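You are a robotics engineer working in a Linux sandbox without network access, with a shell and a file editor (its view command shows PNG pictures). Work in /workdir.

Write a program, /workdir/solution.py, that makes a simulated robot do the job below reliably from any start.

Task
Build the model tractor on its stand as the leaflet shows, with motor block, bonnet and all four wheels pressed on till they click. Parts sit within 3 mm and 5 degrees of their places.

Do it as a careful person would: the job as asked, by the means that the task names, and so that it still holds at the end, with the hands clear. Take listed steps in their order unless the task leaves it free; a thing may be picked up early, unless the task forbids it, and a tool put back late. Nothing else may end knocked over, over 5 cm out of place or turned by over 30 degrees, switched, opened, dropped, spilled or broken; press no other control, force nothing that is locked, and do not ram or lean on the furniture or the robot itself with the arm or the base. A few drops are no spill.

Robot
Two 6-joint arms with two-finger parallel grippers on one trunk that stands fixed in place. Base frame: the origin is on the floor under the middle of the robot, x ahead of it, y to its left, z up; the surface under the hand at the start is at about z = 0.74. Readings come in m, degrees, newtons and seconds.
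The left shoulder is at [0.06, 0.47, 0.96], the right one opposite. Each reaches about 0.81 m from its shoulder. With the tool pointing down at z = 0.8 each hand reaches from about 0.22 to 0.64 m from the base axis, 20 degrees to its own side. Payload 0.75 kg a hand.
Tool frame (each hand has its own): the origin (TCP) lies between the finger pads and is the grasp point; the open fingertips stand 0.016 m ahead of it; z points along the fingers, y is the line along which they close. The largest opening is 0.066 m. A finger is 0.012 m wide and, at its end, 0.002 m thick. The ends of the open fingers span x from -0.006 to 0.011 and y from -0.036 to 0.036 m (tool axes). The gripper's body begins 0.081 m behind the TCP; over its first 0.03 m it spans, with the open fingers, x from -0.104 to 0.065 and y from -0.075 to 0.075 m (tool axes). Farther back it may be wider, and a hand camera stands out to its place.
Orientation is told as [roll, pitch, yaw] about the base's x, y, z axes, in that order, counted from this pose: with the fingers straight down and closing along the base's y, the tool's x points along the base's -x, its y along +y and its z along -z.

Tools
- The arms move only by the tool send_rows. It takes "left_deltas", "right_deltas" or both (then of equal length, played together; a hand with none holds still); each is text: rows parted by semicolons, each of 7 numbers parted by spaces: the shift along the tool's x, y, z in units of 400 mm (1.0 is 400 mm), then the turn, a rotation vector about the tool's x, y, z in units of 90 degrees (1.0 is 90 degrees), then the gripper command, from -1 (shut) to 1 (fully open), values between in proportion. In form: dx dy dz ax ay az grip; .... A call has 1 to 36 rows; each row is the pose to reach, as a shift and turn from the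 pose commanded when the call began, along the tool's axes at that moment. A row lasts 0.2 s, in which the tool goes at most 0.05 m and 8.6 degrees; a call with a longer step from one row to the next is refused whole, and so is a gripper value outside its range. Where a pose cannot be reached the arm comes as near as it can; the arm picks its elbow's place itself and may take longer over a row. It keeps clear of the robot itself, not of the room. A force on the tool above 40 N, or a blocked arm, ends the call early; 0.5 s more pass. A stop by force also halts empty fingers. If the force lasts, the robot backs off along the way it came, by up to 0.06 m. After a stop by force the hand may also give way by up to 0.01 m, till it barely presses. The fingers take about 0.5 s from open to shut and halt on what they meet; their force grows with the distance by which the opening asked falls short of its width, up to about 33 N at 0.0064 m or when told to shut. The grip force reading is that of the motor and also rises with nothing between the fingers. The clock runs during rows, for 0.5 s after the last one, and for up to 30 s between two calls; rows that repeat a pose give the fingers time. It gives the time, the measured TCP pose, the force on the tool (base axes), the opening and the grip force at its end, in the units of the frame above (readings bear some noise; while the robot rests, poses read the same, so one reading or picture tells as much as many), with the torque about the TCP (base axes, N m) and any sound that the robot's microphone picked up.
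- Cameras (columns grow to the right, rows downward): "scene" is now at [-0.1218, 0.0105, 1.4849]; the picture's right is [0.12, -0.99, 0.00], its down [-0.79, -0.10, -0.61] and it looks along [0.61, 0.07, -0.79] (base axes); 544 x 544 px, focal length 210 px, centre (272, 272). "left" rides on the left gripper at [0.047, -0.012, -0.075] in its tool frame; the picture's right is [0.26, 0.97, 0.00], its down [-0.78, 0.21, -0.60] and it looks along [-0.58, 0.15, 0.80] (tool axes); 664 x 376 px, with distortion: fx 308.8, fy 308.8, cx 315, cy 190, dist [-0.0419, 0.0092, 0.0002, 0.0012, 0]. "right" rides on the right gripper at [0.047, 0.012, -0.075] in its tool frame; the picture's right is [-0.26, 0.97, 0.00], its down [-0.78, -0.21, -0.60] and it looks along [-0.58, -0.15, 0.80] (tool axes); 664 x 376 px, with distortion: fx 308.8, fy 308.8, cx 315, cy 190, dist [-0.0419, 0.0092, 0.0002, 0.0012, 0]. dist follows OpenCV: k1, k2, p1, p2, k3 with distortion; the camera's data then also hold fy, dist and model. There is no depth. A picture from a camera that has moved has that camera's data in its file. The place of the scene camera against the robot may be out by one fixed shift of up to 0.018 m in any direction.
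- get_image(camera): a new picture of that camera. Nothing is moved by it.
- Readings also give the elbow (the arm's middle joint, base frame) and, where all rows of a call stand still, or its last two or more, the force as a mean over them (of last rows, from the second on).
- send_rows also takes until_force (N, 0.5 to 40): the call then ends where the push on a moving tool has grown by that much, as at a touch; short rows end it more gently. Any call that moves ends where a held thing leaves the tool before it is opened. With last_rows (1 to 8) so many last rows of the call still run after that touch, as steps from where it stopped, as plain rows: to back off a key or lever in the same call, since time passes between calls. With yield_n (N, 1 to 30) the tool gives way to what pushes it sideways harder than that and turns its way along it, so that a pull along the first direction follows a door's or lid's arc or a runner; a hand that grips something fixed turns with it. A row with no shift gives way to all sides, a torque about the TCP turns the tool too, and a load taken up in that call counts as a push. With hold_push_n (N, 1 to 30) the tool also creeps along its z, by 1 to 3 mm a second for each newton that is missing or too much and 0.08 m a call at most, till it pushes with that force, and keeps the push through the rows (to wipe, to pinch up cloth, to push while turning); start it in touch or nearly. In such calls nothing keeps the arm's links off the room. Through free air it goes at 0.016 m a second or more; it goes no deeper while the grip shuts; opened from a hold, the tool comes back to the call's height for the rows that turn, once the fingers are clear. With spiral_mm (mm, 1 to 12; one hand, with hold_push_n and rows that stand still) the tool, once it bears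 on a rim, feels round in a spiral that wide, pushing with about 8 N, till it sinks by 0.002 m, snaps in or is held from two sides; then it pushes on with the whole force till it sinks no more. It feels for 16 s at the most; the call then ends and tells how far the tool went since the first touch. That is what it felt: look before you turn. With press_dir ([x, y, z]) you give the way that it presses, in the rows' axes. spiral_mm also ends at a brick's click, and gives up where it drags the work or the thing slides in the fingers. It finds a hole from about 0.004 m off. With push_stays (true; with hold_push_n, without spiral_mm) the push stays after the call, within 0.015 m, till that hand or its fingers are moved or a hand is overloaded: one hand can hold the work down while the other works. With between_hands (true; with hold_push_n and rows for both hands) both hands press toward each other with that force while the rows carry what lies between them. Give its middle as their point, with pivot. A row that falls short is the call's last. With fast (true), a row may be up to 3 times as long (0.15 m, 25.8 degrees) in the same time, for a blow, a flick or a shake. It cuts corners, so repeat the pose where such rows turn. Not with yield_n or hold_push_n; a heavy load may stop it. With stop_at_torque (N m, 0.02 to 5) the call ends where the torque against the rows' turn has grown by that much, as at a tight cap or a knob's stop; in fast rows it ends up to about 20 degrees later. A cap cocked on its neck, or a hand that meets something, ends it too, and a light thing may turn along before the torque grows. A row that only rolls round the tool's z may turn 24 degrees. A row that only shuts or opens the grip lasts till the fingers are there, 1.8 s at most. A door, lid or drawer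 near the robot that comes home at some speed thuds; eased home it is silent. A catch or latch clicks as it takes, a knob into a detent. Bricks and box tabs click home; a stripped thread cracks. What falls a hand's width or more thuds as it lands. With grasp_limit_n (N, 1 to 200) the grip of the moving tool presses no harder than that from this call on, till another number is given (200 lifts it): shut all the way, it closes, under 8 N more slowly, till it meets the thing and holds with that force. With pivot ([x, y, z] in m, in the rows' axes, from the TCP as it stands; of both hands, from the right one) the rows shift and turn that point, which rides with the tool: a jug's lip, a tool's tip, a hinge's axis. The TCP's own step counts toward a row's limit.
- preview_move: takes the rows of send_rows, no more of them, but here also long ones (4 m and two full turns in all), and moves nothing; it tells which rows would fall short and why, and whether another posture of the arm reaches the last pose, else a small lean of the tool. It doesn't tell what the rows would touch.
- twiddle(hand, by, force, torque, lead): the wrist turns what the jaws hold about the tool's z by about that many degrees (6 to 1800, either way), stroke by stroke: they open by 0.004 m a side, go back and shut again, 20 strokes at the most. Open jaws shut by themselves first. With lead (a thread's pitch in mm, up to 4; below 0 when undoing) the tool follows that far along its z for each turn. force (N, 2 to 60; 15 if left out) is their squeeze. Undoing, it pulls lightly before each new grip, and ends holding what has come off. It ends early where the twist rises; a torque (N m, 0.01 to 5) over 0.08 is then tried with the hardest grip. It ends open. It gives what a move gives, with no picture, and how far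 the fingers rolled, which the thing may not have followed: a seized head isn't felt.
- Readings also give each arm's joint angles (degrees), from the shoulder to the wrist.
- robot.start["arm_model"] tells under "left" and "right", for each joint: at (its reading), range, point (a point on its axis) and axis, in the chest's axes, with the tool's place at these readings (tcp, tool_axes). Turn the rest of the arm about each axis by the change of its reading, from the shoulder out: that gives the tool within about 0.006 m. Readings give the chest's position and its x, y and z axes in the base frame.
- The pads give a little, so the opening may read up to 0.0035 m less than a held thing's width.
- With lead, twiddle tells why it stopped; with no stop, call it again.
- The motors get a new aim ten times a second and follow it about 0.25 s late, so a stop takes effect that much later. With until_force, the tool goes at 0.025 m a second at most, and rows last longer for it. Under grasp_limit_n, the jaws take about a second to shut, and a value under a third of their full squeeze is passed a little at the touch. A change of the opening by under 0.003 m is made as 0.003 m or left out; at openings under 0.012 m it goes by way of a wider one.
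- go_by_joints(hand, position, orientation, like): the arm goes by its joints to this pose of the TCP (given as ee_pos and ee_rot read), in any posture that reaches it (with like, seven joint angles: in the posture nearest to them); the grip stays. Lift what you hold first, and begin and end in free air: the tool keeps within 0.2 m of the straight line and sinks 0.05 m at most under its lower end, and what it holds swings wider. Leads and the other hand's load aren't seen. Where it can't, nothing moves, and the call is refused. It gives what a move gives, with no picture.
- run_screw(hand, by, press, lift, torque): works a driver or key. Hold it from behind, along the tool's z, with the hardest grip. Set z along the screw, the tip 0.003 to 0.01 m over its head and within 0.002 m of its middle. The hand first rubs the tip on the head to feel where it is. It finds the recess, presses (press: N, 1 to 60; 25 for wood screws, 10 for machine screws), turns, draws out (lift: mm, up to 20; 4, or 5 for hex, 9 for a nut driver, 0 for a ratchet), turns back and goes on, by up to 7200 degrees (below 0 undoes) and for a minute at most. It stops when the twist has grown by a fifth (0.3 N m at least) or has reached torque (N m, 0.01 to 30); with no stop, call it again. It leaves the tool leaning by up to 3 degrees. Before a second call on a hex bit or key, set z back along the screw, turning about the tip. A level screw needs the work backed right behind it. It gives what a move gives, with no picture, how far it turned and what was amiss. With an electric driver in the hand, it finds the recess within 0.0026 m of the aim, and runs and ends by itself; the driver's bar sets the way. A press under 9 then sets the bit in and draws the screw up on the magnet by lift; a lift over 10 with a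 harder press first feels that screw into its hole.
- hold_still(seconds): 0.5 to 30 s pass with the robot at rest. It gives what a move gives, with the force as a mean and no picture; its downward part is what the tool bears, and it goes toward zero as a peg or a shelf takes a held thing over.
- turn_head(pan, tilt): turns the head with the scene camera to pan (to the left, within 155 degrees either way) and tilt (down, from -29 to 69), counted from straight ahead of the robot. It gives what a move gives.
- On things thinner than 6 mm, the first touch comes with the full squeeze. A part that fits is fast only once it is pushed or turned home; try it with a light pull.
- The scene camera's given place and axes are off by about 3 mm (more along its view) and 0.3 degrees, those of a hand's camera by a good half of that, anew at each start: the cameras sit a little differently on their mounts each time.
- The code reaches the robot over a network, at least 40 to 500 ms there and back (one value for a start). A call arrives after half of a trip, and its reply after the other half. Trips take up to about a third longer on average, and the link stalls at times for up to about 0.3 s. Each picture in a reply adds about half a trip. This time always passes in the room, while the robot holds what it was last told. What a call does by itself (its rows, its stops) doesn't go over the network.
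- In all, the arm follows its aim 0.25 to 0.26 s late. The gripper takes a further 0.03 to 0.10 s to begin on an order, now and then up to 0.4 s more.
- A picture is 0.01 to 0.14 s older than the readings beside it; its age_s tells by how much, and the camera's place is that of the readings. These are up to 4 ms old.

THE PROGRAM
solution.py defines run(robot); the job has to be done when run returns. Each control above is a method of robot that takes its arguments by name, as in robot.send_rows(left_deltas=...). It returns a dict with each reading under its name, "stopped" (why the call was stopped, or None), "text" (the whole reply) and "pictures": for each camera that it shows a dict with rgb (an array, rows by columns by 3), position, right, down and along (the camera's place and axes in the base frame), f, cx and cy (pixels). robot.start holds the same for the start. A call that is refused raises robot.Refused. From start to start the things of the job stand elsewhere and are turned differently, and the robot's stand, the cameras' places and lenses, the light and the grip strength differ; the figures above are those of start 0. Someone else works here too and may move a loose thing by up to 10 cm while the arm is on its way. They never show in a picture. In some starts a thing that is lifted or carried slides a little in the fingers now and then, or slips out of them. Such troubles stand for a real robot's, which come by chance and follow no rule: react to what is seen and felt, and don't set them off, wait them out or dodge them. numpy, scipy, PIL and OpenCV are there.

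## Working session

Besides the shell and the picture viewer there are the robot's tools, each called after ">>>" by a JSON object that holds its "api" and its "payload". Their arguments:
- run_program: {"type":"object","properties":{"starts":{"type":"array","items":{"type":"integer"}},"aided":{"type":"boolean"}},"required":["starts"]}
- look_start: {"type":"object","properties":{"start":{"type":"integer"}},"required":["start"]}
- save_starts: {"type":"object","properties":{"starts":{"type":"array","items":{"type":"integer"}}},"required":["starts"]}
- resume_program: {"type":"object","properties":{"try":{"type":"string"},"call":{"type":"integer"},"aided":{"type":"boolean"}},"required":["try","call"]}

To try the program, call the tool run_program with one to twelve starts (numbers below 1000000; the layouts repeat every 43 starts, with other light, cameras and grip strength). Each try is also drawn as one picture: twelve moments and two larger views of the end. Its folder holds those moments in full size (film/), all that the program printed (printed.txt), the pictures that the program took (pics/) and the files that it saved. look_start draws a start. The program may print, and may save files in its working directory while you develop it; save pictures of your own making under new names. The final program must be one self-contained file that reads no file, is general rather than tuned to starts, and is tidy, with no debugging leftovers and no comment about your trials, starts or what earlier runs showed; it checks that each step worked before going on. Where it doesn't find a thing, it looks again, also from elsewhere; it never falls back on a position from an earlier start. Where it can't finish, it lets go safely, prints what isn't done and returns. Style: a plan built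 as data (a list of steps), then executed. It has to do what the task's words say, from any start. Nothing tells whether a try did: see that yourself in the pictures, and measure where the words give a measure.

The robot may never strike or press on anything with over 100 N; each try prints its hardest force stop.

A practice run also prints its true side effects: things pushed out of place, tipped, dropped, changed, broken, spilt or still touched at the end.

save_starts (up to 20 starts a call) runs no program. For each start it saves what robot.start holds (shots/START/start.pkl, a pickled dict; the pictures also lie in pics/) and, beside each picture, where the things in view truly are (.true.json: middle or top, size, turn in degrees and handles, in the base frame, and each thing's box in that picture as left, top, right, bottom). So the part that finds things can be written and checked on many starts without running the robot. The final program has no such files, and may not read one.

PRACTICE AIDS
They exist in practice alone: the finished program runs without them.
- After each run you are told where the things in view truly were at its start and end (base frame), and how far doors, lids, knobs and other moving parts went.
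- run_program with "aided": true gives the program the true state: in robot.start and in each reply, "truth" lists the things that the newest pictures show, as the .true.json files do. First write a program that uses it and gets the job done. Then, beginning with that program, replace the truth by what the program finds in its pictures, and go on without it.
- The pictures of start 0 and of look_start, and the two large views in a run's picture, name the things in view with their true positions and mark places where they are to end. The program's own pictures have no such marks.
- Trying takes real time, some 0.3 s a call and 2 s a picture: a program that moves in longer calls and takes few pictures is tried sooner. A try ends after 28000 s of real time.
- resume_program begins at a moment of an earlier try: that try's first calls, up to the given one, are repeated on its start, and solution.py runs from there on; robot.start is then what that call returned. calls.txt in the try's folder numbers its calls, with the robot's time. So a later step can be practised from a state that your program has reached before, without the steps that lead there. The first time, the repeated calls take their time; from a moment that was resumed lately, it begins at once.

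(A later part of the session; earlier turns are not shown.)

>>> {"api": "run_program", "payload": {"starts": [2010,2011,2012], "aided": false}}

```text
start 2010: the program ran to its end; ended at 2362 s after 851 calls; force stops 0; side effects: none; picture: runs/027_start2010/film.png
truly, at the start (base frame, m): tractor chassis on its stand middle [0.475, 0.063, 0.784], turned -91.0 degrees; radiator grille middle [0.573, 0.229, 0.764], turned -61.0 degrees; dash and fuel tank middle [0.34, 0.367, 0.771], turned -123.0 degrees; steering wheel middle [0.503, -0.132, 0.757], turned -90.0 degrees; exhaust stack middle [0.613, -0.116, 0.773], turned 116.0 degrees; air cleaner middle [0.545, -0.115, 0.76], turned -119.0 degrees; brown tractor seat middle [0.384, 0.305, 0.766], turned 106.0 degrees; roll bar middle [0.403, -0.132, 0.789], turned -90.0 degrees; front ballast middle [0.427, 0.206, 0.758], turned -28.0 degrees; mudguard middle [0.486, 0.265, 0.766], turned -111.0 degrees; mudguard middle [0.365, -0.245, 0.766], turned 128.0 degrees; grey motor block middle [0.587, 0.324, 0.763], turned 164.0 degrees; teal bonnet middle [0.584, -0.188, 0.76], turned 99.0 degrees; rear tractor wheel middle [0.499, 0.379, 0.791], turned 9.0 degrees; front tractor wheel middle [0.395, 0.365, 0.773], turned 8.0 degrees; rear tractor wheel middle [0.513, -0.311, 0.791], turned 3.0 degrees
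truly, at the end (base frame, m): tractor chassis on its stand middle [0.384, 0.07, 0.784], turned -89.0 degrees; radiator grille middle [0.32, 0.068, 0.821], turned -88.0 degrees; dash and fuel tank middle [0.405, 0.07, 0.842], turned -88.0 degrees; steering wheel middle [0.494, -0.102, 0.757], turned -90.0 degrees; exhaust stack middle [0.605, -0.087, 0.773], turned 116.0 degrees; air cleaner middle [0.537, -0.085, 0.76], turned -119.0 degrees; brown tractor seat middle [0.384, 0.305, 0.766], turned 106.0 degrees; roll bar middle [0.394, -0.103, 0.789], turned -89.0 degrees; front ballast middle [0.427, 0.206, 0.758], turned -28.0 degrees; mudguard middle [0.487, 0.265, 0.766], turned -111.0 degrees; mudguard middle [0.343, -0.205, 0.758], turned 110.0 degrees; grey motor block middle [0.361, 0.069, 0.825], turned -89.0 degrees; teal bonnet middle [0.352, 0.069, 0.847], turned -88.0 degrees; rear tractor wheel middle [0.446, 0.021, 0.806], turned 0.0 degrees; front tractor wheel middle [0.395, 0.365, 0.773], turned 6.0 degrees; rear tractor wheel middle [0.447, -0.229, 0.76], turned -124.0 degrees
fit the right rear wheel: there is no way to take the rear wheel
fit the right rear wheel: the rear wheel could not be brought into a usable grip
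fit the right rear wheel: the rear wheel could not be brought into a usable grip
fit the right rear wheel: the rear wheel could not be brought into a usable grip
fit the right rear wheel: the rear wheel could not be brought into a usable grip
fit the right rear wheel: the rear wheel could not be brought into a usable grip
fit the right rear wheel: the rear wheel could not be brought into a usable grip
Not done: fit the right rear wheel, press the rear wheels home, fit the left front wheel, fit the right front wheel, press the front wheels home, fit the ballast, fit the seat, fit the left mudguard, fit the right mudguard, fit the roll bar, fit the steering wheel, fit the air cleaner, fit the exhaust, check the whole tractor

start 2011: the program ran to its end; ended at 1141 s after 383 calls; force stops 0; side effects: none; picture: runs/027_start2011/film.png
truly, at the start (base frame, m): tractor chassis on its stand middle [0.45, -0.071, 0.784], turned -75.0 degrees; radiator grille middle [0.38, 0.083, 0.764], turned -140.0 degrees; dash and fuel tank middle [0.31, 0.217, 0.755], turned 14.0 degrees; steering wheel middle [0.531, -0.218, 0.757], turned -139.0 degrees; exhaust stack middle [0.614, -0.174, 0.764], turned 161.0 degrees; air cleaner middle [0.567, -0.279, 0.76], turned 17.0 degrees; brown tractor seat middle [0.41, 0.36, 0.754], turned -26.0 degrees; roll bar middle [0.423, -0.24, 0.789], turned -90.0 degrees; front ballast middle [0.505, 0.231, 0.758], turned 23.0 degrees; mudguard middle [0.366, 0.159, 0.766], turned -23.0 degrees; mudguard middle [0.341, -0.24, 0.757], turned 0.0 degrees; grey motor block middle [0.648, 0.17, 0.763], turned -16.0 degrees; teal bonnet middle [0.652, -0.342, 0.76], turned -122.0 degrees; rear tractor wheel middle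 [0.513, 0.281, 0.791], turned 3.0 degrees; front tractor wheel middle [0.408, 0.277, 0.773], turned 2.0 degrees; rear tractor wheel middle [0.532, -0.419, 0.791], turned 4.0 degrees
truly, at the end (base frame, m): tractor chassis on its stand middle [0.368, -0.028, 0.784], turned -75.0 degrees; radiator grille middle [0.306, -0.045, 0.821], turned -74.0 degrees; dash and fuel tank middle [0.388, -0.023, 0.842], turned -75.0 degrees; steering wheel middle [0.531, -0.218, 0.757], turned -139.0 degrees; exhaust stack middle [0.614, -0.174, 0.764], turned 161.0 degrees; air cleaner middle [0.567, -0.279, 0.76], turned 17.0 degrees; brown tractor seat middle [0.41, 0.36, 0.754], turned -26.0 degrees; roll bar middle [0.423, -0.24, 0.789], turned -90.0 degrees; front ballast middle [0.505, 0.231, 0.758], turned 23.0 degrees; mudguard middle [0.366, 0.159, 0.766], turned -23.0 degrees; mudguard middle [0.341, -0.24, 0.757], turned 0.0 degrees; grey motor block middle [0.346, -0.034, 0.825], turned -75.0 degrees; teal bonnet middle [0.336, -0.036, 0.847], turned -75.0 degrees; rear tractor wheel middle [0.513, 0.281, 0.791], turned 5.0 degrees; front tractor wheel middle [0.408, 0.277, 0.773], turned 3.0 degrees; rear tractor wheel middle [0.532, -0.419, 0.791], turned 3.0 degrees
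fit the grille: the fingers did not close on the grille as they should
fit the left rear wheel: there is no way to take the rear wheel
fit the left rear wheel: there is no way to take the rear wheel
fit the left rear wheel: there is no way to take the rear wheel
fit the left rear wheel: there is no way to take the rear wheel
fit the left rear wheel: there is no way to take the rear wheel
fit the left rear wheel: there is no way to take the rear wheel
fit the left rear wheel: there is no way to take the rear wheel
Not done: fit the left rear wheel, fit the right rear wheel, press the rear wheels home, fit the left front wheel, fit the right front wheel, press the front wheels home, fit the ballast, fit the seat, fit the left mudguard, fit the right mudguard, fit the roll bar, fit the steering wheel, fit the air cleaner, fit the exhaust, check the whole tractor

start 2012: the program ran to its end; ended at 2815 s after 1054 calls; force stops 0; side effects: none; picture: runs/027_start2012/film.png
truly, at the start (base frame, m): tractor chassis on its stand middle [0.418, 0.035, 0.784], turned -90.0 degrees; radiator grille middle [0.295, 0.337, 0.764], turned 73.0 degrees; dash and fuel tank middle [0.437, 0.327, 0.771], turned -30.0 degrees; steering wheel middle [0.43, -0.104, 0.757], turned 52.0 degrees; exhaust stack middle [0.581, -0.085, 0.764], turned 2.0 degrees; air cleaner middle [0.465, -0.164, 0.76], turned -139.0 degrees; brown tractor seat middle [0.37, 0.168, 0.766], turned -22.0 degrees; roll bar middle [0.303, -0.132, 0.789], turned -90.0 degrees; front ballast middle [0.275, 0.246, 0.758], turned 45.0 degrees; mudguard middle [0.357, 0.271, 0.766], turned 3.0 degrees; mudguard middle [0.331, -0.194, 0.766], turned -82.0 degrees; grey motor block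 middle [0.52, 0.315, 0.763], turned 81.0 degrees; teal bonnet middle [0.568, -0.209, 0.757], turned -28.0 degrees; rear tractor wheel middle [0.438, 0.369, 0.791], turned -2.0 degrees; front tractor wheel middle [0.334, 0.38, 0.773], turned -5.0 degrees; rear tractor wheel middle [0.413, -0.311, 0.791], turned 4.0 degrees
truly, at the end (base frame, m): tractor chassis on its stand middle [0.353, -0.007, 0.784], turned -87.0 degrees; radiator grille middle [0.289, -0.011, 0.821], turned -87.0 degrees; dash and fuel tank middle [0.373, -0.007, 0.842], turned -87.0 degrees; steering wheel middle [0.383, -0.006, 0.863], turned 169.0 degrees; exhaust stack middle [0.303, -0.016, 0.874], turned 169.0 degrees; air cleaner middle [0.336, -0.003, 0.861], turned -52.0 degrees; brown tractor seat middle [0.414, -0.004, 0.837], turned -87.0 degrees; roll bar middle [0.438, -0.003, 0.86], turned 93.0 degrees; front ballast middle [0.266, -0.012, 0.805], turned 93.0 degrees; mudguard middle [0.411, 0.029, 0.837], turned 93.0 degrees; mudguard middle [0.415, -0.038, 0.837], turned -87.0 degrees; grey motor block middle [0.33, -0.009, 0.825], turned -87.0 degrees; teal bonnet middle [0.321, -0.009, 0.847], turned -86.0 degrees; rear tractor wheel middle [0.411, 0.044, 0.806], turned 3.0 degrees; front tractor wheel middle [0.293, 0.033, 0.788], turned -177.0 degrees; rear tractor wheel middle [0.416, -0.053, 0.806], turned -177.0 degrees
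truly, parts that move: right front tractor axle turns from 0 (shut) to 360 (open) degrees: -0 at the start, -0 to 9 on the way, 8.6 at the end; left front tractor axle turns from 0 (shut) to 360 (open) degrees: -0 at the start, -23.9 to -0 on the way, -23.9 at the end; left rear tractor axle turns from 0 (shut) to 360 (open) degrees: 0 at the start, 0 to 0 on the way, 0 at the end; right rear tractor axle turns from 0 (shut) to 360 (open) degrees: 0 at the start, -3.8 to 0 on the way, -3.8 at the end
fit the bonnet: the bonnet does not sit on its place
fit the bonnet: the bonnet slipped out of the fingers
press the front wheels home: not both wheels have clicked
fit the steering wheel: the steering wheel slipped out of the fingers
The tractor is built.
```

```bash
cd /workdir; cmp solution.py solution_v12.py && echo same
```

```text
same
```

View /workdir/runs/027_start2010/film.png

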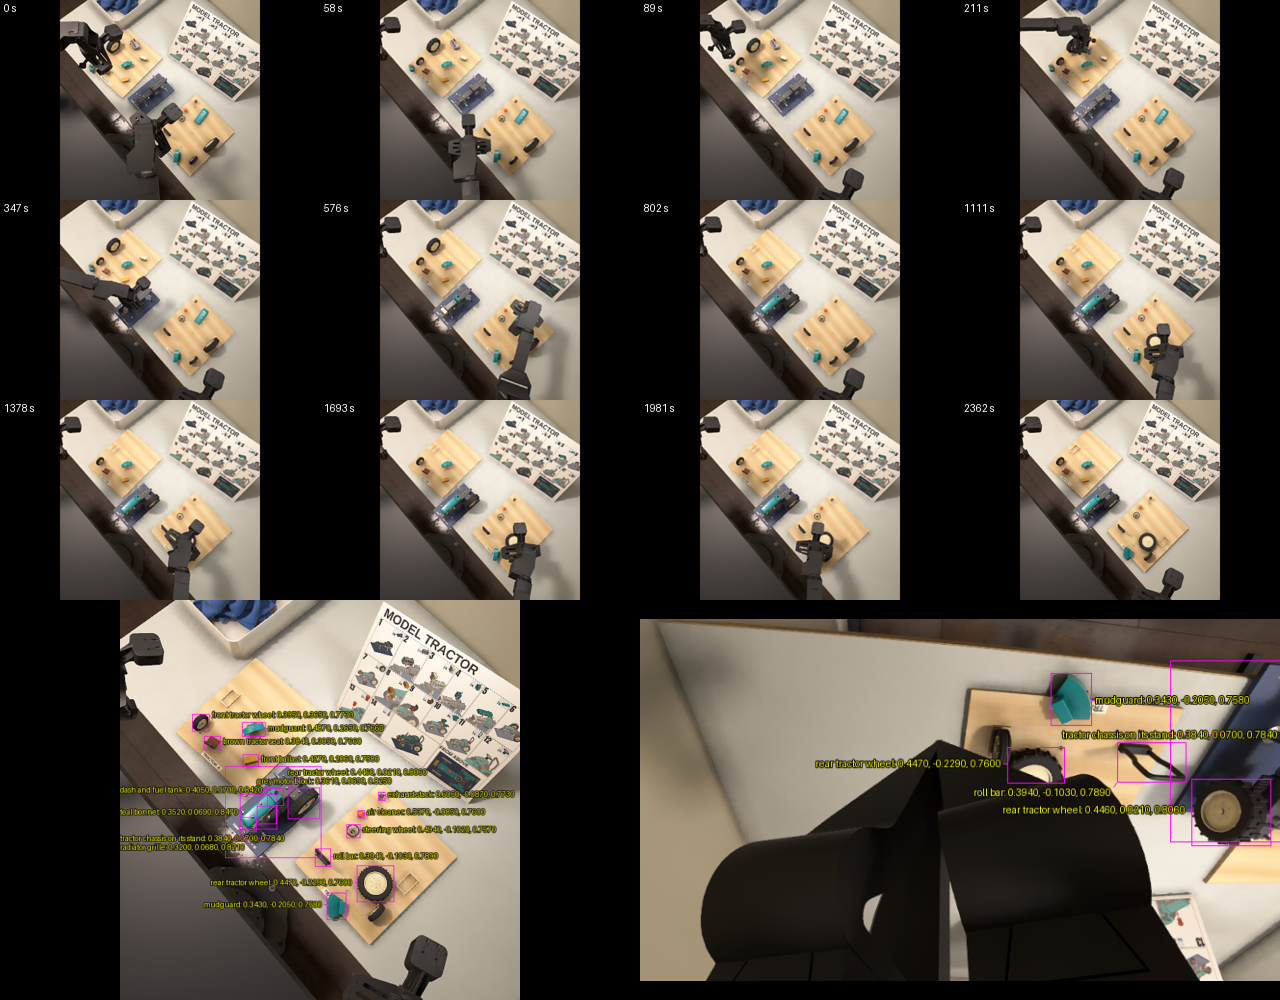

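View /workdir/runs/027_start2012/film.png

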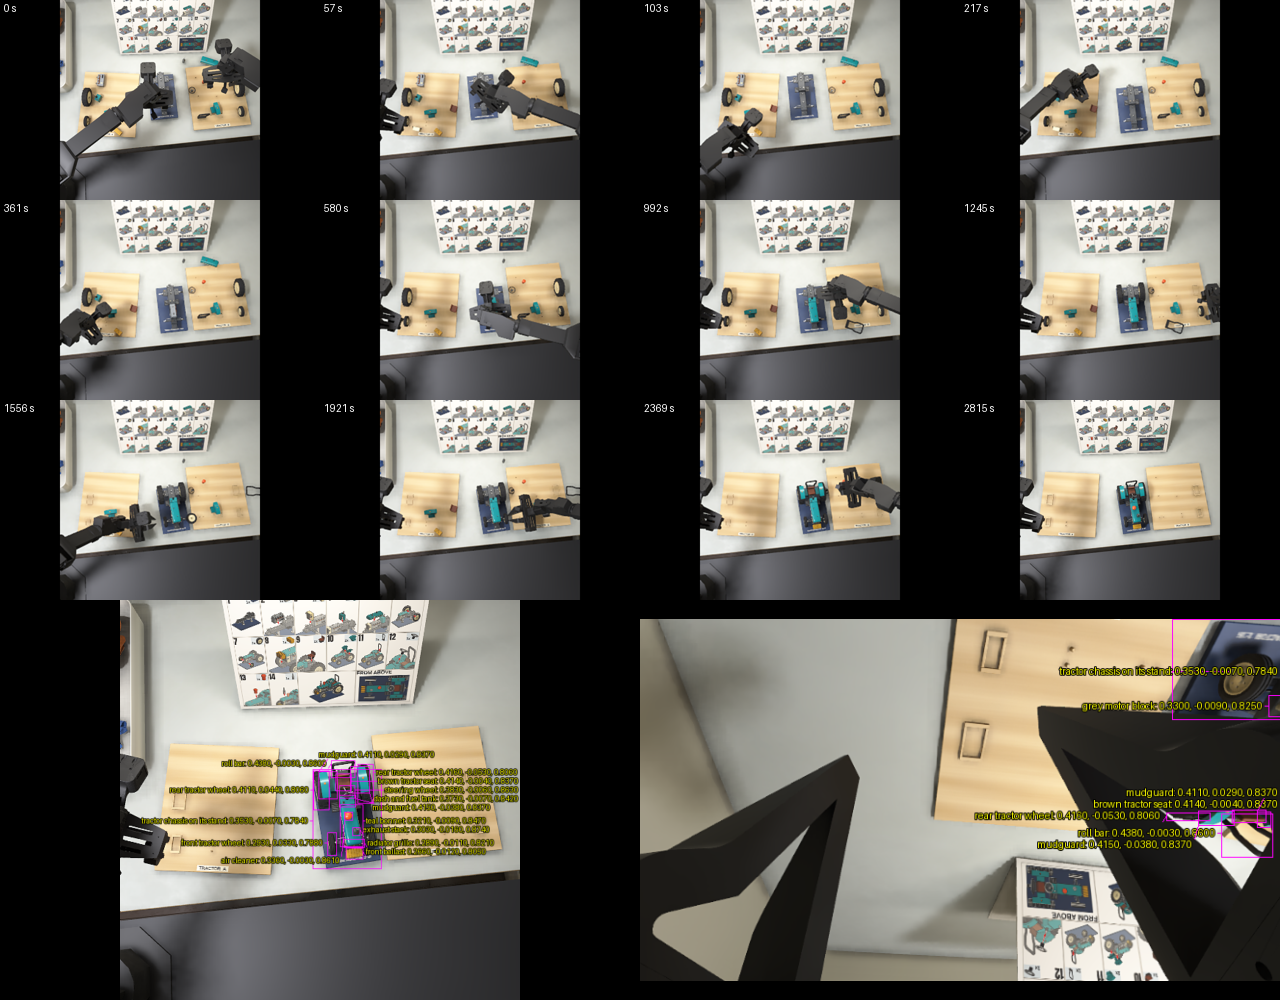

